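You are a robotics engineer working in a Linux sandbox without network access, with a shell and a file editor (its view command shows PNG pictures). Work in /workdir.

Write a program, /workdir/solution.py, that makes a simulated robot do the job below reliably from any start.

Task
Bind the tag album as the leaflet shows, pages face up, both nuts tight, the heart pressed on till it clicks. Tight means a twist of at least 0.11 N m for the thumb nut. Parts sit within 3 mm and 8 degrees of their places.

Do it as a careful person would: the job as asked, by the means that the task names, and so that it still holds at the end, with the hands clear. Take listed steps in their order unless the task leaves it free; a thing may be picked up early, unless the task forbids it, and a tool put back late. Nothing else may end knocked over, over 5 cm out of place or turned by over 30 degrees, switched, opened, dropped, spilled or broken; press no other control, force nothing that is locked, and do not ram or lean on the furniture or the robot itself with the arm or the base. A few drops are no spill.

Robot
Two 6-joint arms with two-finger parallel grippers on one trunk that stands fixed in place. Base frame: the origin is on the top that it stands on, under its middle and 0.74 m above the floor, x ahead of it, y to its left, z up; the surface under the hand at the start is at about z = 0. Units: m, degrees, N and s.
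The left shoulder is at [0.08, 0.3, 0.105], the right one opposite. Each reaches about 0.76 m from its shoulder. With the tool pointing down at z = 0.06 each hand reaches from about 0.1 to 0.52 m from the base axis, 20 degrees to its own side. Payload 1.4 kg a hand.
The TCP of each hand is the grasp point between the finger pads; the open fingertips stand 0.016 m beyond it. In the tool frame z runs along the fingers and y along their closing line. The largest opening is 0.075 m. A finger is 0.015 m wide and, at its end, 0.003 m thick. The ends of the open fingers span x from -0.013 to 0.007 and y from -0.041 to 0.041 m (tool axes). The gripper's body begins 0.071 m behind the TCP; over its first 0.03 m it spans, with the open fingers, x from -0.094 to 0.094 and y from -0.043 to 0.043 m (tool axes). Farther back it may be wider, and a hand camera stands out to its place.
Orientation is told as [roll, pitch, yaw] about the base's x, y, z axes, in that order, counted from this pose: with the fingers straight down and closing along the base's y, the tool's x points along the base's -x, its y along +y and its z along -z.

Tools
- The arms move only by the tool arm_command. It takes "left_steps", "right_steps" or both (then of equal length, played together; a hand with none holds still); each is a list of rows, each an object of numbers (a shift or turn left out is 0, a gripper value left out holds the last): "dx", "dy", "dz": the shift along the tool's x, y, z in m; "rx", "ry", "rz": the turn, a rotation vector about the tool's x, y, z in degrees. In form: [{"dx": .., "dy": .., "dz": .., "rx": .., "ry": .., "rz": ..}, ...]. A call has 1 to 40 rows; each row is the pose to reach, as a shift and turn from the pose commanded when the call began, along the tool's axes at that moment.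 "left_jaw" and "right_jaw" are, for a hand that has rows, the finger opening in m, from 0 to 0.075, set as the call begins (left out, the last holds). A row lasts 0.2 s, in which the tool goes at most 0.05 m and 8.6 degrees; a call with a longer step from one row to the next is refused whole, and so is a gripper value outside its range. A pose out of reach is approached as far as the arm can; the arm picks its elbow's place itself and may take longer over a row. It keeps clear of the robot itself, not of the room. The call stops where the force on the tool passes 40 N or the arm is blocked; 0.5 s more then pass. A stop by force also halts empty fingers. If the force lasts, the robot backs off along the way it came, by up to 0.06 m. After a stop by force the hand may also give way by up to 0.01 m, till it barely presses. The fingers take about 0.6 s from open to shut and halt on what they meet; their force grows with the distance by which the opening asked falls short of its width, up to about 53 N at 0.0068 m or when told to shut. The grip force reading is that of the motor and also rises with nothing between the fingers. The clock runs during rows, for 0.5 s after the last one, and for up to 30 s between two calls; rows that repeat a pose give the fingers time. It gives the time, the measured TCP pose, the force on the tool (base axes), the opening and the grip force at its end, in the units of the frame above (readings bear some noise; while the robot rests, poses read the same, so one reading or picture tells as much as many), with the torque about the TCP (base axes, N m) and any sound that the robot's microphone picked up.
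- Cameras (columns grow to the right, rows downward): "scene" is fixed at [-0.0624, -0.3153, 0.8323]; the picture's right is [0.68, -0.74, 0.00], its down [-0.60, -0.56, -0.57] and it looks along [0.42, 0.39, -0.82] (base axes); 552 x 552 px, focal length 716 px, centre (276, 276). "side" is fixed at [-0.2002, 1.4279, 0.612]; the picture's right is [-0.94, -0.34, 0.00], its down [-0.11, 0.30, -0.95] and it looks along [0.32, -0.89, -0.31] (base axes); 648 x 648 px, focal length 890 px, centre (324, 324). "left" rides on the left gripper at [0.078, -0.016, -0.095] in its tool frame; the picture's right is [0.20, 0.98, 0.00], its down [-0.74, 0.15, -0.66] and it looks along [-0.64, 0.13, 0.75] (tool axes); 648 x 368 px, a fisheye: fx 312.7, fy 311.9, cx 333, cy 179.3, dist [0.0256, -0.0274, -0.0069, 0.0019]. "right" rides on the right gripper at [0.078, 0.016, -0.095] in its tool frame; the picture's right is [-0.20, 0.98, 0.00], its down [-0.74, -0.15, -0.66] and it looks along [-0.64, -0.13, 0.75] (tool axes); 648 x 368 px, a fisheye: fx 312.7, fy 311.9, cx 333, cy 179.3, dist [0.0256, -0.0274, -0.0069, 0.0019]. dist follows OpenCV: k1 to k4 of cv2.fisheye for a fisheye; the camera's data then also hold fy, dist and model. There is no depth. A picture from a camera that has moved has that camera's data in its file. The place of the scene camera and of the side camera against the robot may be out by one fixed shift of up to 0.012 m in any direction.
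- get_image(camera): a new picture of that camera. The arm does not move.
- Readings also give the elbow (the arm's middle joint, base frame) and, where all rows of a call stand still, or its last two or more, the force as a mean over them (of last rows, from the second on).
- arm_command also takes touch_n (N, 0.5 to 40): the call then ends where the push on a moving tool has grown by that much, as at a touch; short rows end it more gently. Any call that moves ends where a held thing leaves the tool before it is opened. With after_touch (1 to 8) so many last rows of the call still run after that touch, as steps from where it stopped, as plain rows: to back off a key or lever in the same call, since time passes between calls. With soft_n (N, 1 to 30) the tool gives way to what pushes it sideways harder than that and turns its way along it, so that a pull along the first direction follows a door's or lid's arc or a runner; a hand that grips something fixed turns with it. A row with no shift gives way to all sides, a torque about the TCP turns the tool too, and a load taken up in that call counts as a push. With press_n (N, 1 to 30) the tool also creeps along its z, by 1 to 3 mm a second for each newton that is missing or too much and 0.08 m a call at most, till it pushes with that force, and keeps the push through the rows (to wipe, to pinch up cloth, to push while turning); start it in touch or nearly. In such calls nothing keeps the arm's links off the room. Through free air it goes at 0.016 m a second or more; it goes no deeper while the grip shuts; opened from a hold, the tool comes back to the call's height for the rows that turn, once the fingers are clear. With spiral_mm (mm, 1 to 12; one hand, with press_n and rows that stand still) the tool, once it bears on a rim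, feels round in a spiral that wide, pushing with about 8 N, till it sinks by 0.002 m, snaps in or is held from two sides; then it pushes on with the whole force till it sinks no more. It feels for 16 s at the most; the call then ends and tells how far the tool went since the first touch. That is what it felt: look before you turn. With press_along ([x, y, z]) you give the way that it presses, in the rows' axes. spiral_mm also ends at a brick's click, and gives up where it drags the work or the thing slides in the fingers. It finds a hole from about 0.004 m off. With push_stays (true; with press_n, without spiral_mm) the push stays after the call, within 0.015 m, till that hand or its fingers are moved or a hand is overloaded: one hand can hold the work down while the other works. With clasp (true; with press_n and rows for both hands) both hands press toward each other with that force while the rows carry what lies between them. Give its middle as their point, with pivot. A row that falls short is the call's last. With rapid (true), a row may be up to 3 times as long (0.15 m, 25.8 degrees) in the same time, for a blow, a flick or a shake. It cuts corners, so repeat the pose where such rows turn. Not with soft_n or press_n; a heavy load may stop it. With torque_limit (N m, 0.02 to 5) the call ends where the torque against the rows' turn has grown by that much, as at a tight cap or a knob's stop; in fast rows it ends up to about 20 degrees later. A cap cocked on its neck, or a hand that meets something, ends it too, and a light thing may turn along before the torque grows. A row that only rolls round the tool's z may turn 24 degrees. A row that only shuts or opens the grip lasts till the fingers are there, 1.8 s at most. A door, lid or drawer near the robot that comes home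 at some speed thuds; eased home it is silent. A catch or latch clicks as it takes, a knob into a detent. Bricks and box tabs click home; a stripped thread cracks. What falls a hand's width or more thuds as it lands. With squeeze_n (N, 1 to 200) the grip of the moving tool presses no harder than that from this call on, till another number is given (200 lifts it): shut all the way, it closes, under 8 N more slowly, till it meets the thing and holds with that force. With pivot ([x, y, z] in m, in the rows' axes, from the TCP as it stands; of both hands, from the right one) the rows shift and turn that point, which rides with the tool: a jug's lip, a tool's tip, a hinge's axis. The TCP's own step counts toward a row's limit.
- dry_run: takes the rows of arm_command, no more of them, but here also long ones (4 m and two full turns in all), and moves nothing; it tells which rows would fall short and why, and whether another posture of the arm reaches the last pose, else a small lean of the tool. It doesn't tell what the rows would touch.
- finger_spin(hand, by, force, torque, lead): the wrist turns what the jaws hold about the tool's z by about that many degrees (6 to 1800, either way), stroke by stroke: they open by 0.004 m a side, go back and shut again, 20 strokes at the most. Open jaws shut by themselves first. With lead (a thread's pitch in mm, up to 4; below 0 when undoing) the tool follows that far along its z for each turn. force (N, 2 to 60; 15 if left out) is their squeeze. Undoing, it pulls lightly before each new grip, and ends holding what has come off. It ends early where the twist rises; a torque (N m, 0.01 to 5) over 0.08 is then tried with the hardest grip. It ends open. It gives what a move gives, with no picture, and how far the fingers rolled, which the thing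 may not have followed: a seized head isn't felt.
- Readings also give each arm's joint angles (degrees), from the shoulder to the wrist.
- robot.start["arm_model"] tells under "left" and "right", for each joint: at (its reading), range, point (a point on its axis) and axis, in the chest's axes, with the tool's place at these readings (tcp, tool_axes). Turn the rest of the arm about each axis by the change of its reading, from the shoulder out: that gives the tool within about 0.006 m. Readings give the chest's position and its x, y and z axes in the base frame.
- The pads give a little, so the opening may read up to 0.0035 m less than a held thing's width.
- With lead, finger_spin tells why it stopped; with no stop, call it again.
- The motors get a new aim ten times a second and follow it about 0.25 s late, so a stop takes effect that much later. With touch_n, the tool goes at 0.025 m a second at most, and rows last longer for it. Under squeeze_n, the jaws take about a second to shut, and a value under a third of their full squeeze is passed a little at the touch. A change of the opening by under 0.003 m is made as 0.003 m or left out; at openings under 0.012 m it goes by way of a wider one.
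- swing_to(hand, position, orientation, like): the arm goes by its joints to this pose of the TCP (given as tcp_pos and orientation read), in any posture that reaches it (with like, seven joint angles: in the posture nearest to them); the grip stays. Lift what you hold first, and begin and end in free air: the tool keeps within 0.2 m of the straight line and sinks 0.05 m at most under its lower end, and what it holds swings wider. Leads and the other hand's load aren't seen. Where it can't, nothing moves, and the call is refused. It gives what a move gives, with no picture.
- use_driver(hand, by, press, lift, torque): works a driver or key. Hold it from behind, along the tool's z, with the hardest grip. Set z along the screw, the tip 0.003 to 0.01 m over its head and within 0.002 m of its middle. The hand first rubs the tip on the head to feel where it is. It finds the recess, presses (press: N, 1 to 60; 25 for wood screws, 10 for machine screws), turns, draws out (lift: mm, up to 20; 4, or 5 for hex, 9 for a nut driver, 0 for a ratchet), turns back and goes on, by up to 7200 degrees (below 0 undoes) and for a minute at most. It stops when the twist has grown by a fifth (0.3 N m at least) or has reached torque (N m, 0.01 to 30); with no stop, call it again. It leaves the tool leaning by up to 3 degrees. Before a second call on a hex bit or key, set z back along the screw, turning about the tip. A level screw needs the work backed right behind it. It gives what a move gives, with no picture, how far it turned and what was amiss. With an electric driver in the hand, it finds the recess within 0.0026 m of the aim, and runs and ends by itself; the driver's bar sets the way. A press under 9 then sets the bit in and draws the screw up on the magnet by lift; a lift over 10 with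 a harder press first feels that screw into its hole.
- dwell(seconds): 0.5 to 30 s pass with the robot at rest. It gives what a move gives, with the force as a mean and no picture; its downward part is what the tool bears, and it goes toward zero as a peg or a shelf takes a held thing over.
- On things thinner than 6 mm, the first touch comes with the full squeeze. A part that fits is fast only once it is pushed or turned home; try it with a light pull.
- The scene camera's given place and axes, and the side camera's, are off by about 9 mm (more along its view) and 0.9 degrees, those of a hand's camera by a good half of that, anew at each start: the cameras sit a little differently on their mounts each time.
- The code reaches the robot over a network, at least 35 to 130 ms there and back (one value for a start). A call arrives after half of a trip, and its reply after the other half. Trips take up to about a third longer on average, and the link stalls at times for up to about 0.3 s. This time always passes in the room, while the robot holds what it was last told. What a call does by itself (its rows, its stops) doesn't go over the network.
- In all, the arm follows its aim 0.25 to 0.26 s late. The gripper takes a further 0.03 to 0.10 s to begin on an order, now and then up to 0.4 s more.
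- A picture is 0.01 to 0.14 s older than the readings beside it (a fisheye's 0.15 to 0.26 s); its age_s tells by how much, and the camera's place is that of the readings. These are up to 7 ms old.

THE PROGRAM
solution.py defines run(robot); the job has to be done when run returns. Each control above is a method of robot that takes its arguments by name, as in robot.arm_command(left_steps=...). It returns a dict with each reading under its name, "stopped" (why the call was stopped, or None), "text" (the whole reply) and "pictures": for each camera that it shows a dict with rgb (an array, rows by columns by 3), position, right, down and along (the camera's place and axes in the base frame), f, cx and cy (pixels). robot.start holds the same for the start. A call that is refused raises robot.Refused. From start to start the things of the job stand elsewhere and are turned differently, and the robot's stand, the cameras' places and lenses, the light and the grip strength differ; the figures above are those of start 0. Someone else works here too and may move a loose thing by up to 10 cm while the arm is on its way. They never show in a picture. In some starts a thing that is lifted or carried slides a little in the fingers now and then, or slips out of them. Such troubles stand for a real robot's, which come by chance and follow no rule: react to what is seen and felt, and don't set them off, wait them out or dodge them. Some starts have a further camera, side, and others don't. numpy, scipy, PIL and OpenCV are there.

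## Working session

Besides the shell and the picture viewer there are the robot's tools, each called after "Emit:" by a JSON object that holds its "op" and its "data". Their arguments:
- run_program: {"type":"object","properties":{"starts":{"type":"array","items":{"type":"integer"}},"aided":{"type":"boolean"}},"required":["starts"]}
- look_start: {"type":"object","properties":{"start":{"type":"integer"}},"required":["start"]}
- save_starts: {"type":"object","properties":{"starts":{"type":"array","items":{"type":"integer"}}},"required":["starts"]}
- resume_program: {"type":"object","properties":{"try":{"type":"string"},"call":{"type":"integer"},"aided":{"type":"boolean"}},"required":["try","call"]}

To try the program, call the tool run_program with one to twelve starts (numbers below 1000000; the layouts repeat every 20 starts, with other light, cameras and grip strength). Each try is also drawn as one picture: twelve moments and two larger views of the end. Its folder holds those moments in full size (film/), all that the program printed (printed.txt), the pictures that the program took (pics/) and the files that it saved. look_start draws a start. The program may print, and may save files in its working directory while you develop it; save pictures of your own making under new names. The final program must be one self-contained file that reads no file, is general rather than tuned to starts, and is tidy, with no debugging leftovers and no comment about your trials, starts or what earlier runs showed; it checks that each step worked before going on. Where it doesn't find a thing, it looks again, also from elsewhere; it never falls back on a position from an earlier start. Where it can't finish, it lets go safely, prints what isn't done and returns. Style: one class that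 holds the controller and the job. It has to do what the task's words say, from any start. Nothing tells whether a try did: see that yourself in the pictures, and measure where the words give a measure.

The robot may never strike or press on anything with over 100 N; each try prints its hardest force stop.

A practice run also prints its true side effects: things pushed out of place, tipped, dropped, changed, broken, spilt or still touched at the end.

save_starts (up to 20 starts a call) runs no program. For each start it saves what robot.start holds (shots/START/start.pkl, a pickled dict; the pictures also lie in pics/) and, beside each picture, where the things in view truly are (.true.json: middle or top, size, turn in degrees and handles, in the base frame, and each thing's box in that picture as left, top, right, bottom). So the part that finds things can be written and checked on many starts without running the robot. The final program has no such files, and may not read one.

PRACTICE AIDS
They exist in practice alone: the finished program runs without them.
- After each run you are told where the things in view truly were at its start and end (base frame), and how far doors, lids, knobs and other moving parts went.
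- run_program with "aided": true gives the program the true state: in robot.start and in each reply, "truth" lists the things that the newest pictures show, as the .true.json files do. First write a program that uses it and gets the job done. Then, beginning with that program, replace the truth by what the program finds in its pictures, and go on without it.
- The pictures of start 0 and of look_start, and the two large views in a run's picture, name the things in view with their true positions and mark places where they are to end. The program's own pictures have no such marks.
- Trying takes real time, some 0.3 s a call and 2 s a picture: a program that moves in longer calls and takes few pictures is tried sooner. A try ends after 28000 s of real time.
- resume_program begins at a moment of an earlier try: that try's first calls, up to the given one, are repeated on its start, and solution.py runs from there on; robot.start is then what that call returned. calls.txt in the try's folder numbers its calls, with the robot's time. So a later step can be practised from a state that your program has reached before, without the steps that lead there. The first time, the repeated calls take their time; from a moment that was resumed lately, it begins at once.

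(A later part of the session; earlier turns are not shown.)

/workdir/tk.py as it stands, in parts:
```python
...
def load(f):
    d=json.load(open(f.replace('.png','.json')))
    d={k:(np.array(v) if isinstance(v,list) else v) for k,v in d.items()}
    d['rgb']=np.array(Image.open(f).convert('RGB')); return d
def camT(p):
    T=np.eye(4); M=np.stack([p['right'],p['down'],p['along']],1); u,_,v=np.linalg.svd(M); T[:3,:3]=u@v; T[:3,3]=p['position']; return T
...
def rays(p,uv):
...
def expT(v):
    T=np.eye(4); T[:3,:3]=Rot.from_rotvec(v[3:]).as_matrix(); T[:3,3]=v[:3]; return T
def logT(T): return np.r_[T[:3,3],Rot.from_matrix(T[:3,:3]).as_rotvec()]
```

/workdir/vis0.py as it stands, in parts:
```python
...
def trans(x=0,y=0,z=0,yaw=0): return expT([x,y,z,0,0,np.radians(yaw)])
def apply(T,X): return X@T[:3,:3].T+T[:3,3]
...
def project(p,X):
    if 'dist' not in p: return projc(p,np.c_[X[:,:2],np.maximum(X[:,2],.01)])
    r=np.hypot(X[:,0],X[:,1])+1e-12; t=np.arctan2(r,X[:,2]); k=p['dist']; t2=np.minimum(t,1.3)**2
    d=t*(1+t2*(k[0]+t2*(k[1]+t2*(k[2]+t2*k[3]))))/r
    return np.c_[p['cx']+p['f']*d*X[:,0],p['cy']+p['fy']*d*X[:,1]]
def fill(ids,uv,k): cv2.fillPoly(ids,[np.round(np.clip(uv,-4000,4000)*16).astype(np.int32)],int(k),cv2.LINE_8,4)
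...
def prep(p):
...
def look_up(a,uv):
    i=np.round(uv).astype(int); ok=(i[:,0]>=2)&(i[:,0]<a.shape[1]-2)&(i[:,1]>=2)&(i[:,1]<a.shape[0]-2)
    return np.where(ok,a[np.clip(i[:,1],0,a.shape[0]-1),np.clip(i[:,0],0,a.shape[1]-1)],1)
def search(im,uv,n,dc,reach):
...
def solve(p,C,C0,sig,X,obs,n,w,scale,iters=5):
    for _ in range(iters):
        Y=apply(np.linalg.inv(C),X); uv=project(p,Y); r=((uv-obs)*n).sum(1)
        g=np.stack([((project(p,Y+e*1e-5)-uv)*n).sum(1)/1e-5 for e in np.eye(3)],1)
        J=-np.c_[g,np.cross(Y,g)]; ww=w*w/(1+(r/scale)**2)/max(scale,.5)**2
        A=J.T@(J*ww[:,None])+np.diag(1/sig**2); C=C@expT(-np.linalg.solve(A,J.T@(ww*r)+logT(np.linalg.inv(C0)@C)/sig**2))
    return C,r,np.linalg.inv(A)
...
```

```bash
cd /workdir; cat > kin.py <<'EOF'
import numpy as np
from tk import *
R0=np.diag([-1.,1,-1])
def rpy(R): return Rot.from_matrix(R@R0.T).as_euler('xyz',degrees=True)
def mat(o): return Rot.from_euler('xyz',o,degrees=True).as_matrix()@R0
J=[0,1,3,4,5,6]
def fk(M,q,chest=np.array([0,0,.105])):
    T=np.eye(4); T[:3,3]=chest; ax=[];pt=[]
    for j,a in zip(J,q):
        u=np.array(M['axis'][j]); u=u/np.linalg.norm(u); p=np.array(M['point'][j]); ax.append(T[:3,:3]@u); pt.append(T[:3,:3]@p+T[:3,3])
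        S=np.eye(4); S[:3,:3]=Rot.from_rotvec(u*np.radians(a-M['at'][j])).as_matrix(); S[:3,3]=p-S[:3,:3]@p; T=T@S
    E=np.eye(4); u,_,v=np.linalg.svd(np.array(M['tool_axes']).T); E[:3,:3]=u@v; E[:3,3]=M['tcp']
    return T@E,np.array(ax),np.array(pt)
EOF
cat > t4.py <<'EOF'
from vis0 import *
from kin import *
import pickle
np.set_printoptions(precision=2,suppress=True,linewidth=200)
E=pickle.load(open('cal.pkl','rb'))
for s in(0,8,4):
  D=pickle.load(open(f'runs/003_start{s}/log.pkl','rb'))
  for h in('left','right'):
    M=D['model'][h]; rows=[];ys=[]; prev=None; dirs=[]; fe=[]
    for e in E:
        if (e['s'],e['h'])!=(s,h): continue
        q=np.array(e['r'][h+'_joint angles'])[J]; T,ax,pt=fk(M,q); fe.append(T[:3,3]-e['r'][h+'_tcp_pos'])
        Cr=camT(e['pic']); Ct=trans(*D['B'])@e['C']; c=T[:3,3]
        dT=Ct@np.linalg.inv(Cr); y=np.r_[apply(dT,c)-c,Rot.from_matrix(dT[:3,:3]).as_rotvec()]
        Jq=np.vstack([np.cross(ax,c-pt).T,ax.T]); R=T[:3,:3]
        Jm=np.block([[R,np.zeros((3,3))],[np.zeros((3,3)),R]])
        ms=[((pt[1]+pt[2])/2,1.2,1),((pt[2]+pt[3])/2,1.,2),(pt[4],.4,3),(c-.12*R[:,2],.9,5)]
        tau=np.array([sum(np.cross(x-pt[j],[0,0,-9.81*m])@ax[j] for x,m,k in ms if k>=j) for j in range(6)])
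        Jb=np.vstack([np.c_[np.eye(3),np.cross(np.eye(3),c-pt[0]).T],np.c_[np.zeros((3,3)),np.eye(3)]])
        d=np.zeros(6) if prev is None else np.tanh((q-prev)/.5); prev=q
        rows.append(dict(q=Jq,m=Jm,sag=(Jq*tau)[:,1:5],b=Jb,play=Jq*d,sg=(Jq*np.tanh(tau/.1))[:,3:5],lin=Jq*np.radians(q),c2=np.c_[Jq*np.sin(2*np.radians(q)),Jq*np.cos(2*np.radians(q))])); ys.append(y)
    W=np.r_[[1/.0003]*3,[1/.002]*3]; print(s,h,'fk err',np.abs(fe).max(0)*1e3)
    for use in(['q','m'],['q','m','sag'],['q','m','sag','b'],['q','m','sag','play'],['q','m','sag','sg'],['q','m','sag','lin'],['q','m','sag','b','play','sg','lin']):
        A=np.vstack([np.hstack([r[k] for k in use])*W[:,None] for r in rows]); y=np.concatenate([v*W for v in ys])
        x=np.linalg.solve(A.T@A+np.eye(A.shape[1])/.02**2,A.T@y); res=(y-A@x).reshape(-1,6)/W
        print('  ',use,res[:,:3].std(0)*1e3,np.degrees(res[:,3:].std(0)),np.degrees(x[12:]) if len(use)<5 else '')
    print('   q',np.degrees(x[:6]),'m',x[6:9]*1e3,np.degrees(x[9:12]))
EOF
python3 t4.py
```

```text
0 left fk err [0.58 0.37 0.55]
   ['q', 'm'] [0.48 0.63 0.84] [0.35 0.15 0.14] []
   ['q', 'm', 'sag'] [0.48 0.59 0.82] [0.32 0.12 0.14] [0.05 0.24 0.29 0.3 ]
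   ['q', 'm', 'sag', 'b'] [0.28 0.53 0.19] [0.05 0.06 0.11] [ 0.04  0.02  0.58  0.41  0.05 -0.07 -0.02  0.04 -1.33  0.06]
   ['q', 'm', 'sag', 'play'] [0.46 0.45 0.79] [0.32 0.13 0.11] [ 0.04  0.42 -0.08  0.96 -0.06  0.02 -0.05 -0.09  0.08 -0.02]
   ['q', 'm', 'sag', 'sg'] [0.42 0.58 0.85] [0.28 0.11 0.15] [ 0.05  0.22  0.47  1.49 -0.05 -0.5 ]
   ['q', 'm', 'sag', 'lin'] [0.36 0.6  0.82] [0.31 0.12 0.15] [ 0.21  0.08  0.5   0.12 -0.11 -0.95  0.13  0.11 -0.46 -0.11]
   ['q', 'm', 'sag', 'b', 'play', 'sg', 'lin'] [0.21 0.34 0.16] [0.04 0.03 0.06] 
   q [-0.09  0.76  0.4  -0.36  0.32 -0.43] m [-0.71  1.18 -4.09] [-0.26  0.49  0.42]
0 right fk err [0.65 0.47 0.62]
   ['q', 'm'] [0.79 0.8  1.28] [0.31 0.12 0.17] []
   ['q', 'm', 'sag'] [0.74 0.76 1.13] [0.25 0.09 0.17] [0.06 0.66 0.08 0.26]
   ['q', 'm', 'sag', 'b'] [0.63 0.61 0.18] [0.05 0.05 0.11] [ 0.05  0.17  0.34  0.56  0.16  0.02 -0.04 -0.06 -1.38 -0.07]
   ['q', 'm', 'sag', 'play'] [0.61 0.62 1.12] [0.24 0.11 0.15] [ 0.07  0.64  0.07  0.47 -0.07 -0.05 -0.07 -0.04  0.06 -0.01]
   ['q', 'm', 'sag', 'sg'] [0.73 0.73 1.13] [0.22 0.11 0.18] [ 0.06  0.71 -0.6   1.49  0.14 -0.35]
   ['q', 'm', 'sag', 'lin'] [0.68 0.69 1.15] [0.24 0.09 0.19] [ 0.11  0.57  0.31  0.7  -0.19 -0.15  0.18  0.13  0.42  0.01]
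   ['q', 'm', 'sag', 'b', 'play', 'sg', 'lin'] [0.41 0.51 0.13] [0.05 0.04 0.09] 
   q [-0.1   0.57 -0.32 -0.41 -0.5  -1.55] m [ 3.69  6.97 -3.92] [-0.16  0.28 -1.56]
8 left fk err [0.69 0.45 0.46]
   ['q', 'm'] [0.76 1.24 0.8 ] [0.21 0.18 0.12] []
   ['q', 'm', 'sag'] [0.76 1.12 0.57] [0.18 0.14 0.12] [-0.02  0.4   0.51  0.65]
   ['q', 'm', 'sag', 'b'] [0.47 0.46 0.16] [0.05 0.09 0.12] [ 0.05  0.04  0.73  0.54  0.26 -0.12 -0.04  0.03 -0.6  -0.18]
   ['q', 'm', 'sag', 'play'] [0.64 0.83 0.58] [0.15 0.14 0.09] [-0.03  0.42  0.47  1.31 -0.15  0.01  0.01  0.06  0.08  0.  ]
   ['q', 'm', 'sag', 'sg'] [0.67 0.78 0.65] [0.13 0.17 0.14] [-0.02  0.37  1.07  3.1  -0.15 -0.87]
   ['q', 'm', 'sag', 'lin'] [0.48 0.51 0.56] [0.17 0.12 0.19] [ 0.19  0.2   1.01  1.23 -0.69 -1.23  0.23  0.68  0.43 -0.09]
   ['q', 'm', 'sag', 'b', 'play', 'sg', 'lin'] [0.27 0.23 0.13] [0.04 0.05 0.05] 
   q [ 0.16 -0.03 -0.08  0.29  1.47 -0.84] m [-1.49  3.19 -6.13] [ 0.42 -0.15  0.83]
8 right fk err [0.65 0.59 0.47]
   ['q', 'm'] [0.67 0.99 0.96] [0.27 0.1  0.12] []
   ['q', 'm', 'sag'] [0.76 0.85 0.73] [0.23 0.12 0.12] [-0.02  0.64  0.11  0.47]
   ['q', 'm', 'sag', 'b'] [0.54 0.47 0.28] [0.05 0.05 0.09] [ 0.03  0.08  0.38  0.57  0.2   0.13 -0.14  0.04 -1.04  0.18]
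   ['q', 'm', 'sag', 'play'] [0.64 0.72 0.73] [0.23 0.12 0.11] [-0.02  0.63  0.06  0.69 -0.09 -0.02 -0.01 -0.01  0.04 -0.03]
   ['q', 'm', 'sag', 'sg'] [0.71 0.75 0.74] [0.19 0.15 0.14] [-0.03  0.61  0.22  2.76 -0.01 -0.62]
   ['q', 'm', 'sag', 'lin'] [0.58 0.6  0.7 ] [0.21 0.13 0.19] [ 0.41  0.2   0.53  0.92 -0.45 -3.08  0.08  0.26  0.4  -0.02]
   ['q', 'm', 'sag', 'b', 'play', 'sg', 'lin'] [0.36 0.32 0.23] [0.04 0.03 0.07] 
   q [ 0.12  0.58 -0.16  0.9   1.65 -0.72] m [ 0.74  3.75 -1.54] [ 0.02  0.62 -0.73]
4 left fk err [0.64 0.41 0.3 ]
   ['q', 'm'] [0.86 2.06 1.27] [0.46 0.19 0.14] []
   ['q', 'm', 'sag'] [0.79 2.07 0.7 ] [0.48 0.24 0.13] [ 0.13 -0.32  0.64 -0.93]
   ['q', 'm', 'sag', 'b'] [0.33 0.37 0.16] [0.06 0.1  0.13] [ 0.06  0.02  0.43 -0.02 -0.35 -0.07  0.01 -0.14 -1.25 -0.28]
   ['q', 'm', 'sag', 'play'] [0.8  1.91 0.63] [0.49 0.24 0.2 ] [ 0.12 -0.2   0.46 -1.38  0.07  0.08  0.   -0.09 -0.22 -0.01]
   ['q', 'm', 'sag', 'sg'] [0.79 1.96 0.68] [0.49 0.29 0.13] [ 0.15 -0.3  -0.39 -0.04  0.35 -0.07]
   ['q', 'm', 'sag', 'lin'] [0.75 0.95 0.69] [0.47 0.24 0.38] [ 0.4  -0.5   0.84 -1.5   0.93 -1.76  0.07  0.26 -1.22 -0.04]
   ['q', 'm', 'sag', 'b', 'play', 'sg', 'lin'] [0.17 0.17 0.14] [0.05 0.07 0.05] 
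   q [ 0.25  0.24  0.13 -2.2   2.27  0.11] m [-3.85 -0.06 -0.52] [-0.09 -0.26 -0.11]
4 right fk err [0.46 0.47 0.69]
   ['q', 'm'] [1.85 2.07 1.53] [0.45 0.22 0.09] []
   ['q', 'm', 'sag'] [1.6  2.1  0.68] [0.31 0.27 0.11] [ 0.21  0.21 -0.42 -1.44]
   ['q', 'm', 'sag', 'b'] [0.65 0.29 0.2 ] [0.04 0.05 0.09] [ 0.06  0.08  0.35  0.31 -0.79  0.09 -0.08 -0.06 -0.87 -0.07]
   ['q', 'm', 'sag', 'play'] [1.52 2.1  0.69] [0.3  0.28 0.11] [ 0.21  0.15 -0.25 -1.45 -0.02 -0.05 -0.05  0.02  0.08 -0.04]
   ['q', 'm', 'sag', 'sg'] [1.62 2.02 0.68] [0.33 0.28 0.1 ] [ 0.21  0.1   0.79 -2.3  -0.24  0.31]
   ['q', 'm', 'sag', 'lin'] [1.68 1.98 0.68] [0.3  0.26 0.12] [ 0.24  0.14 -0.41 -2.05  0.22 -0.23 -0.   -0.32 -0.95  0.09]
   ['q', 'm', 'sag', 'b', 'play', 'sg', 'lin'] [0.48 0.22 0.17] [0.05 0.04 0.06] 
   q [-0.03 -0.03 -0.45 -2.9  -0.02 -1.92] m [ 3.28 -3.93 -0.3 ] [ 0.22  0.86 -1.91]
```

```bash
cd /workdir; cat > t5.py <<'EOF'
from vis0 import *
from kin import *
import pickle
from scipy.optimize import least_squares
np.set_printoptions(precision=2,suppress=True,linewidth=200)
def mount(r,h,p):
    T=np.eye(4); T[:3,:3]=mat(r[h+'_orientation']); T[:3,3]=r[h+'_tcp_pos']; return np.linalg.inv(T)@camT(p)
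Ms={h:[] for h in('left','right')}; items=[]
for s in range(20):
    d=pickle.load(open(f'shots/{s}/start.pkl','rb'))
    for h in Ms: Ms[h].append(logT(mount(d,h,d['pictures'][h]))); items.append((s,h,d[h+'_gripper_width'],d['pictures'][h]))
for s in(0,8,4):
    for e in pickle.load(open(f'runs/003_start{s}/log.pkl','rb'))['log']:
        Ms[e['h']].append(logT(mount(e['r'],e['h'],e['pic'])))
        if e['tag'][0]=='jaw' and e['tag'][1]>0: items.append((s,e['h'],e['r'][e['h']+'_gripper_width'],e['pic']))
for h in Ms:
    a=np.array(Ms[h]); print(h,a.mean(0)*1e3,a.std(0)*1e3); Ms[h]=expT(a.mean(0)); print(np.round(Ms[h],4).tolist(), Rot.from_matrix(Ms[h][:3,:3]).as_euler('ZXZ',degrees=True), Rot.from_matrix(Ms[h][:3,:3]).as_euler('ZYZ',degrees=True))
pickle.dump((Ms,items),open('fing.pkl','wb'))
# apex of each finger
def apex(p,guess):
    prep(p); m=cv2.erode(p['mask'].astype(np.uint8),np.ones((7,7)))
    u,v=np.round(guess).astype(int); w=m[v-30:v+30,u-18:u+19]; ys,xs=np.nonzero(w)
    y=ys.min(); return np.array([u-18+xs[ys<=y+1].mean(),v-30+y-1.])
T={}
for s,h,w,p in items:
    Mi=np.linalg.inv(Ms[h]); X=np.array([[0,-w/2-.0015,.016],[0,w/2+.0015,.016]]); g=project(p,apply(Mi,X))
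    try: a=np.array([apex(p,x) for x in g])
    except: continue
    r=least_squares(lambda v:np.r_[(project(p,apply(Mi,X+v))-a).ravel()],np.zeros(3))
    if w<.07 or s in(0,4,8): print(s,h,w,r.x*1e3,r.fun)
    if w>.07: T.setdefault(h,[]).append(r.x*1e3)
for h in T: print(h,np.median(T[h],0),np.std(T[h],0))
EOF
python3 t5.py
```

```text
left [  77.93  -16.49  -94.37 -599.55 -488.39 1304.1 ] [0.52 0.41 0.19 1.35 1.04 1.07]
[[0.2025, -0.7384, -0.6432, 0.0779], [0.9793, 0.1527, 0.1329, -0.0165], [0.0001, -0.6568, 0.7541, -0.0944], [0.0, 0.0, 0.0, 1.0]] [-101.68   41.06  179.99] [168.32  41.06 -90.01]
right [  77.77   16.07  -95.39 -514.75 -632.89 1690.25] [0.62 0.25 0.86 1.14 1.08 1.16]
[[-0.2034, -0.7384, -0.643, 0.0778], [0.9791, -0.1533, -0.1337, 0.0161], [0.0001, -0.6567, 0.7541, -0.0954], [0.0, 0.0, 0.0, 1.0]] [-78.26  41.05 179.99] [-168.26   41.05  -90.01]
0 left 0.0751 [13.9   0.72 -1.76] [ 1.31 -9.02 -2.04  9.65]
0 right 0.0751 [ 19.05   3.01 -14.59] [-1.88 -8.96  1.18  8.39]
4 left 0.0751 [ 9.47 -0.38 -1.7 ] [ 0.02 -0.14 -0.03  0.15]
4 right 0.0751 [ 3.13  3.47 -2.06] [ 0.15  0.79 -0.11 -0.75]
8 left 0.075 [ 7.84 -2.53  4.62] [-0.14  0.97  0.21 -1.02]
8 right 0.075 [ 6.07 -3.4  -1.26] [ 0.25  1.29 -0.18 -1.2 ]
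0 left 0.0559 [ 6.66 -0.54  1.9 ] [-0.07  0.47  0.09 -0.49]
0 left 0.0351 [ 6.43 -0.62  2.07] [-0.08  0.49  0.09 -0.51]
0 left 0.0159 [ 6.71 -0.55  1.58] [-0.04  0.24  0.04 -0.24]
0 left 0.0745 [ 6.41 -0.61  2.05] [-0.08  0.55  0.12 -0.58]
0 right 0.0559 [-21.68  -4.71  38.76] [-0.01 -0.03  0.01  0.03]
0 right 0.0351 [-26.35  -8.71  45.54] [-0.22 -1.24  0.2   1.21]
0 right 0.0159 [ 4.29 -6.58  0.12] [ 0.04  0.23 -0.04 -0.22]
0 right 0.0751 [-15.59  -2.9   30.52] [ 0.06  0.33 -0.05 -0.31]
8 left 0.056 [ 7.89 -2.64  4.65] [-0.15  0.99  0.2  -1.03]
8 left 0.035 [ 8.43 -2.78  3.95] [-0.07  0.47  0.09 -0.48]
8 left 0.016 [ 9.02 -2.88  2.87] [-0.03  0.18  0.03 -0.18]
8 left 0.075 [ 7.82 -2.52  4.66] [-0.14  0.97  0.21 -1.02]
8 right 0.056 [-10.95  -1.21  25.02] [ 0.36  1.94 -0.29 -1.87]
8 right 0.035 [-18.43  -3.74  35.2 ] [-0.06 -0.35  0.06  0.34]
8 right 0.016 [-27.81  -7.96  49.57] [-0.16 -0.92  0.15  0.91]
8 right 0.075 [-9.9   1.15 24.82] [ 0.56  2.94 -0.42 -2.82]
4 left 0.056 [ 9.73 -0.47 -1.93] [ 0.   -0.01 -0.    0.01]
4 left 0.0349 [10.04 -0.64 -2.61] [-0.03  0.16  0.03 -0.16]
4 left 0.016 [ 9.8  -0.48 -2.28] [-0.01  0.06  0.01 -0.06]
4 left 0.0749 [ 9.75 -0.39 -2.12] [ 0.02 -0.16 -0.04  0.18]
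4 right 0.056 [-0.43  4.27  3.4 ] [ 0.14  0.78 -0.11 -0.75]
4 right 0.0349 [-1.72  3.85  4.84] [ 0.07  0.38 -0.06 -0.37]
4 right 0.016 [-5.16  2.83 10.38] [ 0.05  0.32 -0.05 -0.31]
4 right 0.0751 [-3.51  5.7   8.35] [ 0.29  1.56 -0.22 -1.49]
left [ 5.78 -0.58 -0.87] [4.08 2.59 4.47]
right [ 6.82  0.68 -2.99] [ 8.05  3.58 11.08]
```

```bash
cd /workdir; cat > t6.py <<'EOF'
from vis0 import *
from kin import *
import pickle
from PIL import Image
np.set_printoptions(precision=1,suppress=True,linewidth=200)
def mount(r,h,p):
    T=np.eye(4); T[:3,:3]=mat(r[h+'_orientation']); T[:3,3]=r[h+'_tcp_pos']; return np.linalg.inv(T)@camT(p)
for s in range(6):
    d=pickle.load(open(f'shots/{s}/start.pkl','rb')); print(s,[ (mount(d,h,d['pictures'][h])[:3,3]*1e3) for h in('left','right')])
for s in(0,8,4):
    Lg=pickle.load(open(f'runs/003_start{s}/log.pkl','rb'))['log']
    for h in('left','right'):
        a=np.array([mount(e['r'],h,e['pic'])[:3,3]*1e3 for e in Lg if e['h']==h]); print(s,h,a.mean(0),a.std(0)*10)
Ms,items=pickle.load(open('fing.pkl','rb'))
# hand-picked silhouette points in the left picture of start 0 (montage coordinates), opening 75 / 35 / 16
p=[i for i in items if i[0]==0 and i[1]=='left'][0][3]; M=Ms['left'].copy(); M[:3,3]+=[-.003,.0006,-.002]
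def ray(u,v,row): return M[:3,:3]@rays(p,[u/1.6+80,v/1.6-row*278+90])
def tri(a,b,dy):
    A=np.c_[ray(*a),-ray(*b)]; t=np.linalg.lstsq(A,[0,dy,0],rcond=None)[0]; return (M[:3,3]+t[0]*ray(*a))*1e3
print('tipL',tri((267,50,0),(376,958,2),-.0293),'tipR',tri((542,99,0),(444,970,2),.0293))
print('knee outer L',tri((63,240,0),(216,1165,2),-.0293),tri((49,272,0),(208,1200,2),-.0293),'R',tri((690,297,0),(578,1190,2),.0293))
print('kink L',tri((228,118,0),(355,1013,2),-.0293))
print('base R',tri((716,378,0),(599,1278,2),.0293),tri((430,358,0),(238,1228,2),.0293))
for u,v in[(271,60),(262,120),(245,230),(221,378)]:
    d=ray(u,v,0); print('innerfar L',(M[:3,3]+d*(-.0373-M[1,3])/d[1])*1e3)
for u,v in[(529,120),(518,220),(504,355)]:
    d=ray(u,v,0); print('innerfar R',(M[:3,3]+d*(.0373-M[1,3])/d[1])*1e3)
for u,v in[(550,130),(590,220),(624,313)]:
    d=ray(u,v,0); print('innernear R',(M[:3,3]+d*(.0373-M[1,3])/d[1])*1e3)
EOF
python3 t6.py
```

```text
0 [array([ 78.3, -15.6, -94.3]), array([ 78.1,  15.9, -95.5])]
1 [array([ 78.2, -15.9, -94.7]), array([ 78.3,  15.9, -95.3])]
2 [array([ 77. , -16.6, -94.4]), array([ 77.8,  16.5, -95.3])]
3 [array([ 78.7, -16.1, -94.4]), array([ 77.8,  15.9, -95.4])]
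4 [array([ 77.7, -16.6, -94.3]), array([ 77.7,  16.3, -95.2])]
5 [array([ 77.6, -16.1, -94.4]), array([ 77.9,  16.5, -95.6])]
0 left [ 78.3 -16.3 -94.5] [2.  4.7 1.7]
0 right [ 77.9  16.2 -95.5] [1.9 1.7 1.7]
8 left [ 78.  -16.7 -94.3] [5.1 2.1 1.9]
8 right [ 77.8  16.  -95.4] [1.7 1.9 1.4]
4 left [ 77.6 -16.6 -94.3] [4.5 2.9 1.6]
4 right [ 77.7  16.  -95.5] [2.1 2.  1.7]
tipL [  4.  -38.2  15.5] tipR [ 2.2 39.4 17.6]
knee outer L [  3.7 -62.  -52.8] [  3.7 -61.7 -59.8] R [  2.2  62.6 -47.6]
kink L [  0.9 -41.6 -10.5]
base R [  1.4  63.  -67.4] [  4.7   2.6 -63.6]
innerfar L [ -0.  -37.3  17.1]
innerfar L [-13.7 -37.3   7.8]
innerfar L [-34.3 -37.3 -14.4]
innerfar L [-49.6 -37.3 -51.5]
innerfar R [-4.4 37.3 15.3]
innerfar R [-23.9  37.3  -6.3]
innerfar R [-46.3  37.3 -37.7]
innernear R [ 3.7 37.3  1.2]
innernear R [  7.5  37.3 -32.6]
innernear R [  9.2  37.3 -56.1]
```

```bash
cd /workdir; cat > t7.py <<'EOF'
from vis0 import *
from kin import *
import pickle
from PIL import Image
np.set_printoptions(precision=1,suppress=True,linewidth=200)
Ms,items=pickle.load(open('fing.pkl','rb'))
for s,h,w,p in items: prep(p)
Z=np.array([16,14,6,-4,-12,-30,-48,-58.])
# columns: x outer, y outer, x inner near, y inner near, x inner far, y inner far
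F=np.array([[2,2.5,2,0,-2,0],[3,2.8,3,0,-5,0],[3,3.5,3.5,0,-12,0],[3,4.5,4,0,-21,0],[3,6,5,1,-27,0],[3,15,7,2,-40,0],[3,24,8,4,-52,0],[3,24.5,9,4,-56,0]],float)
F=np.stack([F,F])
def ridges(F,h,w):
    out=[]
    for k,sg in enumerate((-1,1)):
        sg=sg if h=='left' else -sg
        out.append(np.stack([np.c_[F[k][:,2*j],sg*(w*500+F[k][:,2*j+1]),Z] for j in range(3)],1)/1000)
    return np.array(out)
NSG=[2,4,5,4,8,8,3]
def samples(Rg):
    P=[];T=[]
    for r in Rg:
        for j in range(3):
            for i,n in enumerate(NSG):
                for t in (np.arange(n)+.5)/n: P.append(r[i,j]*(1-t)+r[i+1,j]*t); T.append(r[i+1,j]-r[i,j])
        for a,b in((0,1),(1,2),(0,2)):
            for t in(.35,.65): P.append(r[0,a]*(1-t)+r[0,b]*t); T.append(r[0,b]-r[0,a])
    return np.array(P),np.array(T)
def fmask(p,M,Rg):
    m=np.zeros(p['rgb'].shape[:2],np.uint8); Mi=np.linalg.inv(M)
    for r in Rg:
        for i in range(len(Z)-1): fill(m,cv2.convexHull(project(p,apply(Mi,r[i:i+2].reshape(-1,3))).astype(np.float32))[:,0],1)
    return m
def fmatch(p,M,Rg,reach):
    P,T=samples(Rg); Mi=np.linalg.inv(M); uv=project(p,apply(Mi,P)); t=project(p,apply(Mi,P+T*.1))-uv; n=np.c_[t[:,1],-t[:,0]]/np.linalg.norm(t,axis=1)[:,None]
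    m=fmask(p,M,Rg); a,b=look_up(m,uv-1.3*n),look_up(m,uv+1.3*n); n[b>a]*=-1; i=np.flatnonzero((a!=b)&(uv[:,1]<300))
    off,q=search(p['im'],uv[i],n[i],np.full((len(i),3),130.),reach); ok=q>0
    return i[ok],(uv[i]+off[:,None]*n[i])[ok],n[i][ok],q[ok]
S=np.r_[[.003]*3,[.006]*3]; mounts={(s,h):Ms[h].copy() for s,h,w,p in items}
for it,(reach,sc) in enumerate([(20,8),(14,5),(8,3),(6,2),(4,1),(4,1),(3,.5),(3,.5),(3,.5),(3,.4),(3,.4)]):
    n=F.size; A=np.zeros((n,n)); b=np.zeros(n); RR=[]
    for key in mounts:
        h=key[1]; X=[];O=[];N=[];W=[];D=[]
        for s,hh,w,p in items:
            if (s,hh)!=key: continue
            i,obs,nn,q=fmatch(p,mounts[key],ridges(F,h,w),reach); P=samples(ridges(F,h,w))[0]
            ck=(h,round(w,3))
            if 'cache' not in globals(): cache={}
            if ck not in cache: cache[ck]=np.stack([samples(ridges(F+np.eye(n)[k].reshape(F.shape),h,w))[0]-P for k in range(n)],2)
            X.append(P[i]);O.append(obs);N.append(nn);W.append(q*.5);D.append(cache[ck][i])
        X,O,N,W,D=map(np.concatenate,(X,O,N,W,D))
        C,r,_=solve(p,mounts[key],Ms[h],S,X,O,N,W,sc); mounts[key]=C
        Y=apply(np.linalg.inv(C),X); uv=project(p,Y); r=((uv-O)*N).sum(1); gr=np.stack([((project(p,Y+d*1e-5)-uv)*N).sum(1)/1e-5 for d in np.eye(3)],1); Jc=-np.c_[gr,np.cross(Y,gr)]
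        Jf=np.einsum('ni,nik->nk',gr@C[:3,:3].T,D); w=W**2/(1+(r/sc)**2)/max(sc,.5)**2; U=Jc.T@(Jc*w[:,None])+np.diag(1/S**2); Wm=Jf.T@(Jc*w[:,None]); K=Wm@np.linalg.inv(U)
        A+=Jf.T@(Jf*w[:,None])-K@Wm.T; b+=Jf.T@(w*r)-K@(Jc.T@(w*r)+logT(np.linalg.inv(Ms[h])@C)/S**2); RR.append(r)
    damp=np.ones(F.shape)*(3 if it>1 else 1e4); damp[:,:2,3]=1e5; damp[:,:2,5]=1e5
    F-=np.linalg.solve(A+np.diag(damp.ravel()),b).reshape(F.shape); print(it,np.median(abs(np.concatenate(RR))))
print(F)
for h in Ms:
    a=np.array([logT(np.linalg.inv(Ms[h])@mounts[s,h]) for s in range(20)]); t=np.array([mounts[s,h][:3,3]-Ms[h][:3,3] for s in range(20)])*1e3
    print(h,t.mean(0),t.std(0),np.degrees(a[:,3:]).mean(0),np.degrees(a[:,3:]).std(0)); print(t[[0,8,4]])
pickle.dump((F,mounts),open('fing2.pkl','wb'))
o=[]
for s,h,w,p in [items[k] for k in(3,40,42,46)]:
    im=cv2.resize(p['rgb'],None,fx=3,fy=3,interpolation=cv2.INTER_CUBIC); Rg=ridges(F,h,w); i,obs,nn,q=fmatch(p,mounts[s,h],Rg,3)
    for u,v in (project(p,apply(np.linalg.inv(mounts[s,h]),samples(Rg)[0]))+.5)*3-.5: cv2.circle(im,(int(u*16),int(v*16)),20,(0,255,0),-1,cv2.LINE_AA,4)
    o.append(im[330:930,450:1450])
Image.fromarray(np.vstack([np.hstack(o[:2]),np.hstack(o[2:])])).save('v/a.png')
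EOF
time python3 t7.py
```

```text
0 1.9569040232257602
1 1.4447124735085264
2 1.279733899955898
3 0.385763856236662
4 0.21135702173565718
5 0.193539774146138
6 0.15845204033646945
7 0.1395395793229991
8 0.13366843237935908
9 0.1263653438837673
10 0.12817480171838969
[[[  5.5   2.2   4.8   0.   -1.7   0. ]
  [  5.5   3.1   3.9  -0.   -6.9  -0. ]
  [  5.3   4.6   4.3  -0.2 -13.6  -0.1]
  [  5.1   6.4   4.3   0.4 -23.2   0.3]
  [  5.6   7.8   4.8   0.9 -30.8   1. ]
  [  5.4  15.4   6.4   2.1 -45.    1.8]
  [  5.1  23.3   8.    3.3 -52.7   1.7]
  [  4.9  26.2   9.    4.  -56.    0. ]]

 [[  5.5   1.9   4.4   0.   -1.2   0. ]
  [  6.1   2.6   3.8   0.   -6.9  -0. ]
  [  5.7   4.4   3.5   0.  -14.7   0.1]
  [  5.5   6.2   4.    0.  -23.4   0.4]
  [  5.8   7.5   5.    1.  -31.1   1.1]
  [  5.6  15.3   7.    2.  -45.8   1.7]
  [  5.3  23.1   8.    4.  -52.2   0.3]
  [  3.6  25.1   9.    4.  -56.    0. ]]]
left [ 1.3 -0.4 -1.8] [3.4 2.4 3.8] [-0.   0.1  0. ] [0.2 0.2 0.3]
[[-1.9 -0.9 -3.2]
 [-1.7  2.6 -5.4]
 [-3.7  0.3  1.2]]
right [-2.1  1.2  1.4] [3.7 3.3 6. ] [0.  0.1 0. ] [0.2 0.1 0.3]
[[ 2.3  7.4 -2.9]
 [-0.7  3.5  0.3]
 [ 1.4 -2.9  0.2]]
real	0m10.946s
user	0m14.490s
sys	0m0.289s
```

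View /workdir/v/a.png

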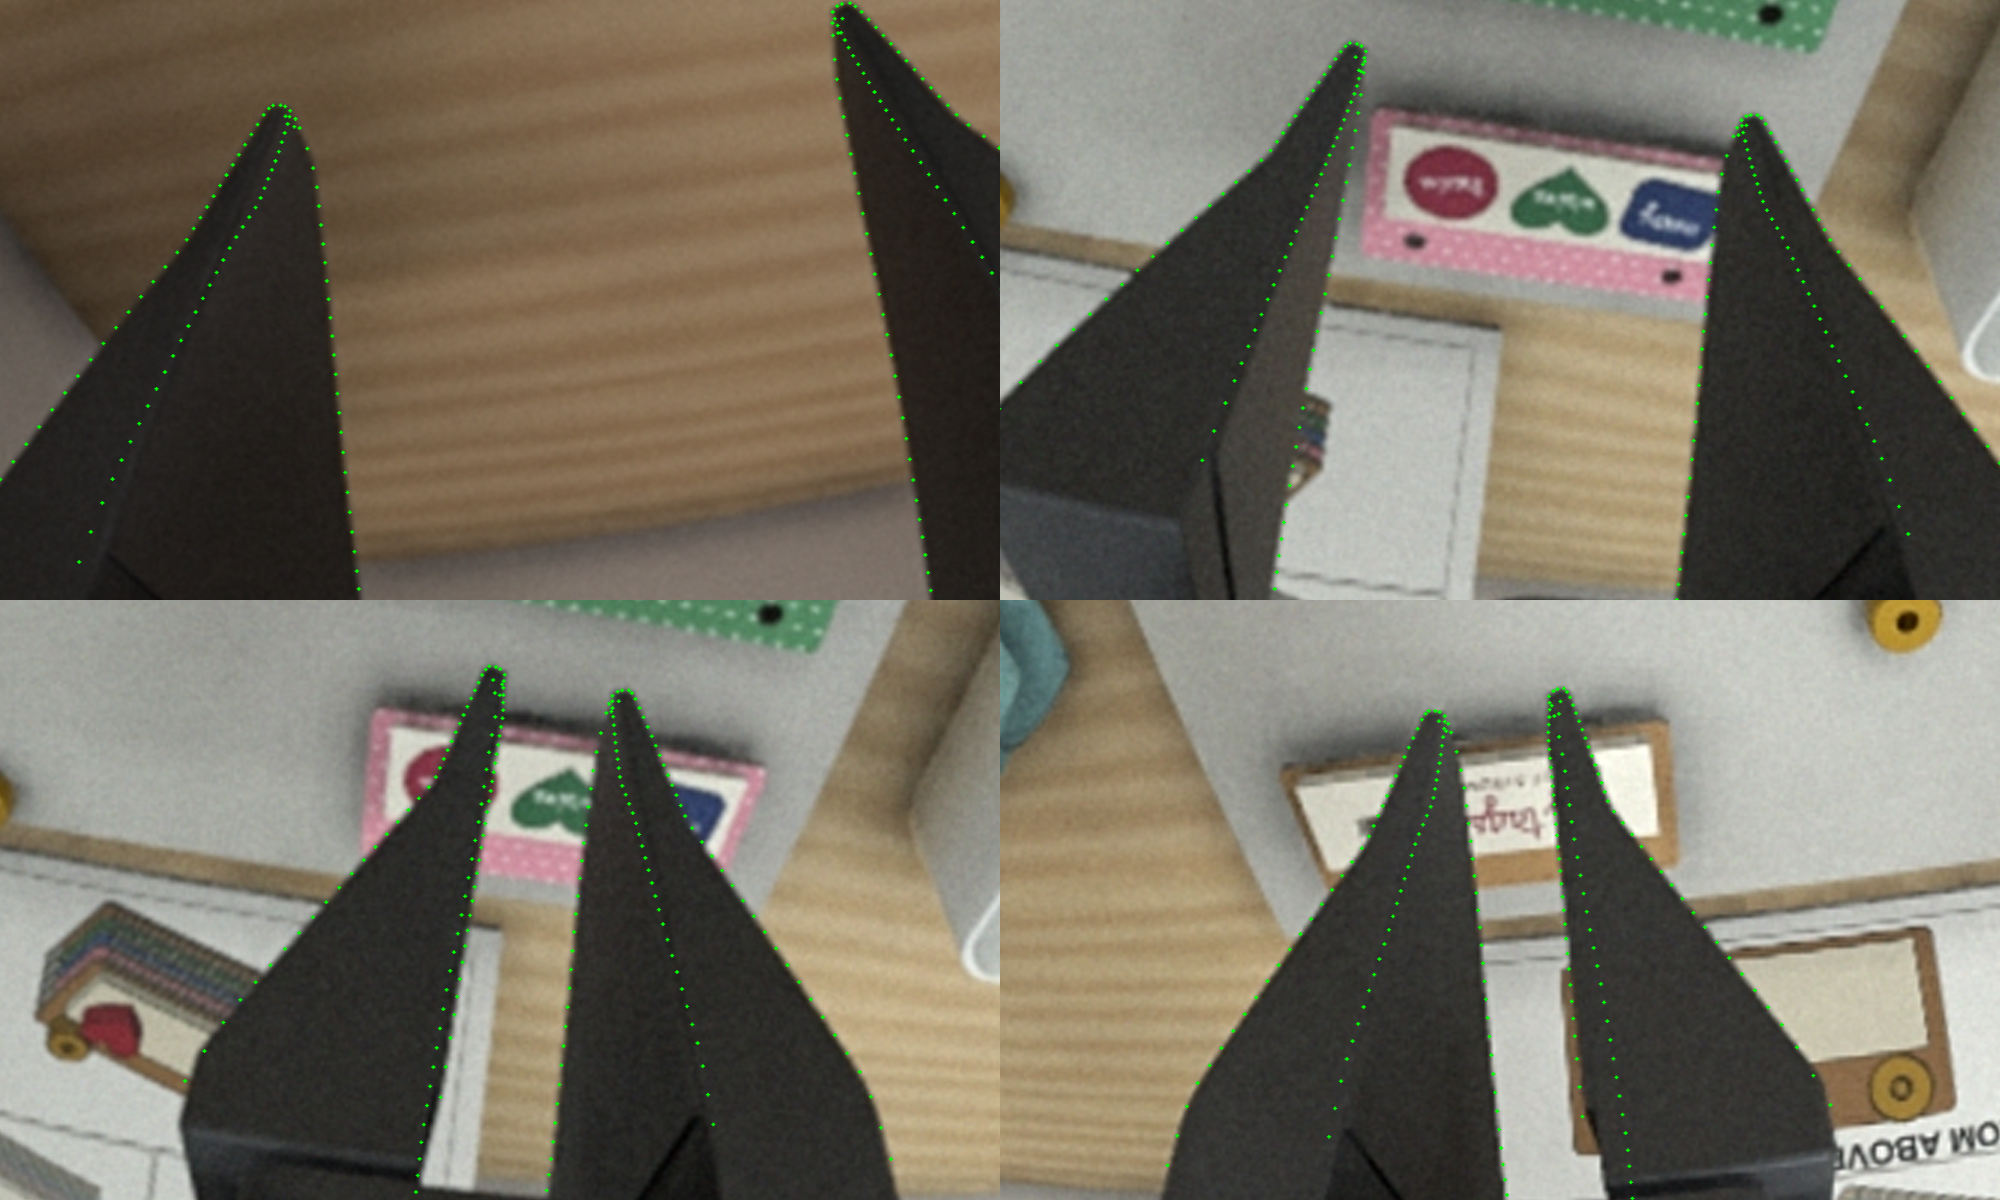

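```bash
cd /workdir; cat > solution.py <<'EOF'
import numpy as np, time, pickle
from scipy.spatial.transform import Rotation as Rot
R0=np.diag([-1.,1,-1])
def rpy(R): return Rot.from_matrix(R@R0.T).as_euler('xyz',degrees=True)
def mat(o): return Rot.from_euler('xyz',o,degrees=True).as_matrix()@R0
def run(robot):
    log=[]
    tr={t['name']:t for t in robot.start['truth']}
    fc=np.array(tr['album front cover']['centre']); B=np.array([fc[0]-0.095,fc[1]+0.195,0])
    def rec(h,r,tag,cam=None):
        g=robot.get_image(camera=cam)['pictures'][cam] if cam else None
        log.append(dict(h=h,tag=tag,cam=cam,r={k:v for k,v in r.items() if k not in('pictures','truth')},pic=g))
    def go(h,p,yaw,lean=0,side=0):
        R=Rot.from_euler('ZYX',[yaw,-lean,side],degrees=True).as_matrix()@R0
        robot.swing_to(hand=h,position=list(map(float,B+p)),orientation=list(map(float,rpy(R))))
        return robot.dwell(seconds=0.5)
    h='left'
    r=go(h,[-0.035,0.0,0.075],-90); rec(h,r,'start',h)
    for ax in('dy','dx','dz','rz'):
        u=0.0007 if ax!='rz' else 0.3
        for k,sg in enumerate([1]*8+[-1]*12+[1]*4):
            r=robot.arm_command(left_steps=[{ax:sg*u}]); rec(h,r,(ax,sg),h if (ax in('dy','rz') and k%2) else None)
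    for k in range(4):
        r=robot.dwell(seconds=2); rec(h,r,'dwell')
    r=go(h,[-0.03,0.105,0.045],-90); rec(h,r,'above',h)
    r=robot.arm_command(left_steps=[{'dz':0.002*k} for k in range(1,16)],touch_n=4); print(r['text']); rec(h,r,'touch',h)
    for k in range(4):
        r=robot.arm_command(left_steps=[{'dz':0.002}]); rec(h,r,'push',h)
    for k in range(8):
        r=robot.arm_command(left_steps=[{'dz':-0.002}]); rec(h,r,'unpush',h if k%2 else None)
    r=robot.arm_command(left_steps=[{'dz':-0.02},{'dz':-0.04}])
    r=go(h,[-0.02,0.03,0.07],0); rec(h,r,'pose',h)
    r=go('right',[-0.02,-0.09,0.09],75,20); rec('right',r,'see','right')
    r=go('right',[0.04,-0.1,0.06],45,0); rec('right',r,'see','right')
    pickle.dump(dict(B=B,log=log,model=robot.start['arm_model']),open('log.pkl','wb'))
EOF
```

```text
(no output)
```

Emit:
{"op": "run_program", "data": {"starts": [8], "aided": true}}

```text
start 8: the program crashed; ended at 109 s after 160 calls; force stops 0; side effects: none; picture: runs/004_start8/film.png
truly, at the start (base frame, m): spine strip middle [0.257, -0.095, 0.021], turned 0.0 degrees; album page middle [0.327, 0.22, 0.022], turned -90.0 degrees; spine strip middle [0.257, -0.141, 0.021], turned 0.0 degrees; album page middle [0.227, 0.22, 0.022], turned -90.0 degrees; spine strip middle [0.257, -0.187, 0.021], turned 0.0 degrees; album page middle [0.422, 0.22, 0.022], turned -90.0 degrees; spine strip middle [0.257, -0.233, 0.021], turned 0.0 degrees; album front cover middle [0.417, -0.175, 0.023], turned -90.0 degrees; thumb nut middle [0.397, -0.006, 0.017], turned -129.0 degrees; thumb nut middle [0.433, -0.08, 0.017], turned -164.0 degrees; heart brad middle [0.454, -0.033, 0.018], turned -125.0 degrees; folded teal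 t-shirt middle [0.282, -0.384, 0.03], turned -89.0 degrees; yellow t-shirt middle [0.314, 0.433, 0.037], its own corners (two of the hem, then the upper outer ends) [[0.328, 0.384, 0.005], [0.268, 0.402, 0.006], [0.227, 0.431, 0.005], [0.327, 0.468, 0.006]], the middle of its top edge [0.268, 0.415, 0.051], 18% lying open; folded teal t-shirt middle [0.288, -0.379, 0.01], turned -91.0 degrees; t-shirt basket middle [0.302, 0.43, 0.033], turned 0.0 degrees; album kit board middle [0.322, 0.02, 0.01], turned -90.0 degrees
truly, at the end (base frame, m): spine strip middle [0.257, -0.095, 0.021], turned 0.0 degrees; album page middle [0.327, 0.22, 0.022], turned -90.0 degrees; spine strip middle [0.257, -0.141, 0.021], turned 0.0 degrees; album page middle [0.227, 0.22, 0.022], turned -90.0 degrees; spine strip middle [0.257, -0.187, 0.021], turned 0.0 degrees; album page middle [0.422, 0.22, 0.022], turned -90.0 degrees; spine strip middle [0.257, -0.233, 0.021], turned 0.0 degrees; album front cover middle [0.417, -0.175, 0.023], turned -90.0 degrees; thumb nut middle [0.397, -0.006, 0.017], turned -129.0 degrees; thumb nut middle [0.433, -0.08, 0.017], turned -164.0 degrees; heart brad middle [0.454, -0.033, 0.018], turned -125.0 degrees; album back cover middle [0.287, 0.02, 0.029], turned -90.0 degrees; album kit board middle [0.322, 0.02, 0.01], turned -90.0 degrees; album leaflet middle [0.59, 0.049, 0.133], turned -92.0 degrees; folded teal t-shirt middle [0.288, -0.379, 0.01], turned -91.0 degrees; folded teal t-shirt middle [0.282, -0.384, 0.03], turned -89.0 degrees
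t: 92.8
left_tcp_pos: [0.2921, 0.1246, 0.0269]
left_orientation: [0.2, -0.2, -90.0]
left_force: [-0.4, -0.2, 1.2]
left_wrist_torque: [0.0, 0.0, 0.02]
left_gripper_width: 0.075
left_grasp_force: 0.1
left_joint angles: [43.4, 14.0, 0.0, 111.6, 54.1, 90.0, -46.7]
left_elbow: [0.1209, 0.242, 0.361]
right_tcp_pos: [0.3976, -0.2972, 0.118]
right_orientation: [0.2, 2.0, -0.2]
right_force: [0.1, -0.3, 0.4]
right_wrist_torque: [0.0, -0.02, -0.05]
right_gripper_width: 0.075
right_grasp_force: 0.1
right_joint angles: [0.3, 26.6, 0.0, 73.6, 81.8, 89.7, 0.5]
right_elbow: [0.1978, -0.2988, 0.3409]
left joints allow a turn about the tool's z of: [70.0, -170.0]
chest position: [0.0, -0.0, 0.1047]
chest axes: [[1.0, 0.0, 0.0], [0.0, 1.0, 0.0], [0.0, 0.0, 1.0]]
stopped in row 12 (left hand): the force on the tool changed by as much as was asked; the commanded pose now lies on the row's line, as far along as the tool got
Traceback (most recent call last):
  File "solution.py", line 34, in run
    r=go('right',[0.04,-0.1,0.06],45,0); rec('right',r,'see','right')
  File "solution.py", line 15, in go
    robot.swing_to(hand=h,position=list(map(float,B+p)),orientation=list(map(float,rpy(R))))
    ~~~~~~~~~~~~~~^^^^^^^^^^^^^^^^^^^^^^^^^^^^^^^^^^^^^^^^^^^^^^^^^^^^^^^^^^^^^^^^^^^^^^^^^^
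Refused: it found no way there; nothing moved
```

```bash
cd /workdir; python3 - <<'EOF'
s=open('solution.py').read()
s=s.replace("    r=go('right',[0.04,-0.1,0.06],45,0); rec('right',r,'see','right')\n","")
open('solution.py','w').write(s)
EOF
ls runs/004_start8/pics | tail -4; python3 -c "
from PIL import Image; import glob,numpy as np
f=sorted(glob.glob('runs/004_start8/pics/*right.png'))[-1]; a=np.array(Image.open(f)); Image.fromarray((255*(a/255)**.6).astype(np.uint8)).resize((1620,920),Image.BICUBIC).save('v/a.png')"
```

```text
175_left.json
175_left.png
178_right.json
178_right.png
```

Emit:
{"op": "run_program", "data": {"starts": [8], "aided": true}}

```text
start 8: the program ran to its end; ended at 108 s after 159 calls; force stops 0; side effects: none; picture: runs/005_start8/film.png
truly, at the start (base frame, m): spine strip middle [0.257, -0.095, 0.021], turned 0.0 degrees; album page middle [0.327, 0.22, 0.022], turned -90.0 degrees; spine strip middle [0.257, -0.141, 0.021], turned 0.0 degrees; album page middle [0.227, 0.22, 0.022], turned -90.0 degrees; spine strip middle [0.257, -0.187, 0.021], turned 0.0 degrees; album page middle [0.422, 0.22, 0.022], turned -90.0 degrees; spine strip middle [0.257, -0.233, 0.021], turned 0.0 degrees; album front cover middle [0.417, -0.175, 0.023], turned -90.0 degrees; thumb nut middle [0.397, -0.006, 0.017], turned -129.0 degrees; thumb nut middle [0.433, -0.08, 0.017], turned -164.0 degrees; heart brad middle [0.454, -0.033, 0.018], turned -125.0 degrees; folded teal t-shirt middle [0.282, -0.384, 0.03], turned -89.0 degrees; yellow t-shirt middle [0.314, 0.433, 0.037], its own corners (two of the hem, then the upper outer ends) [[0.328, 0.384, 0.005], [0.268, 0.402, 0.006], [0.227, 0.431, 0.005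], [0.327, 0.468, 0.006]], the middle of its top edge [0.268, 0.415, 0.051], 18% lying open; folded teal t-shirt middle [0.288, -0.379, 0.01], turned -91.0 degrees; t-shirt basket middle [0.302, 0.43, 0.033], turned 0.0 degrees; album kit board middle [0.322, 0.02, 0.01], turned -90.0 degrees
truly, at the end (base frame, m): spine strip middle [0.257, -0.095, 0.021], turned 0.0 degrees; album page middle [0.327, 0.22, 0.022], turned -90.0 degrees; spine strip middle [0.257, -0.141, 0.021], turned 0.0 degrees; album page middle [0.227, 0.22, 0.022], turned -90.0 degrees; spine strip middle [0.257, -0.187, 0.021], turned 0.0 degrees; album page middle [0.422, 0.22, 0.022], turned -90.0 degrees; spine strip middle [0.257, -0.233, 0.021], turned 0.0 degrees; album front cover middle [0.417, -0.175, 0.023], turned -90.0 degrees; thumb nut middle [0.397, -0.006, 0.017], turned -129.0 degrees; thumb nut middle [0.433, -0.08, 0.017], turned -164.0 degrees; heart brad middle [0.454, -0.033, 0.018], turned -125.0 degrees; album back cover middle [0.287, 0.02, 0.029], turned -90.0 degrees; album kit board middle [0.322, 0.02, 0.01], turned -90.0 degrees; album leaflet middle [0.59, 0.049, 0.133], turned -92.0 degrees; folded teal t-shirt middle [0.288, -0.379, 0.01], turned -91.0 degrees; folded teal t-shirt middle [0.282, -0.384, 0.03], turned -89.0 degrees
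t: 92.8
left_tcp_pos: [0.2919, 0.1248, 0.0269]
left_orientation: [0.1, -0.1, -89.9]
left_force: [-0.9, -0.1, 0.2]
left_wrist_torque: [0.02, -0.01, 0.01]
left_gripper_width: 0.075
left_grasp_force: 0.1
left_joint angles: [43.4, 14.1, 0.0, 111.5, 54.2, 90.0, -46.5]
left_elbow: [0.1208, 0.2422, 0.3611]
right_tcp_pos: [0.3976, -0.2971, 0.118]
right_orientation: [0.2, 2.0, -0.1]
right_force: [-0.7, 0.4, 0.0]
right_wrist_torque: [-0.03, 0.01, 0.01]
right_gripper_width: 0.075
right_grasp_force: 0.1
right_joint angles: [0.3, 26.6, 0.0, 73.6, 81.8, 89.7, 0.5]
right_elbow: [0.1978, -0.2988, 0.3409]
left joints allow a turn about the tool's z of: [70.0, -170.0]
chest position: [0.0, -0.0, 0.1047]
chest axes: [[1.0, 0.0, 0.0], [0.0, 1.0, 0.0], [0.0, 0.0, 1.0]]
stopped in row 12 (left hand): the force on the tool changed by as much as was asked; the commanded pose now lies on the row's line, as far along as the tool got
```

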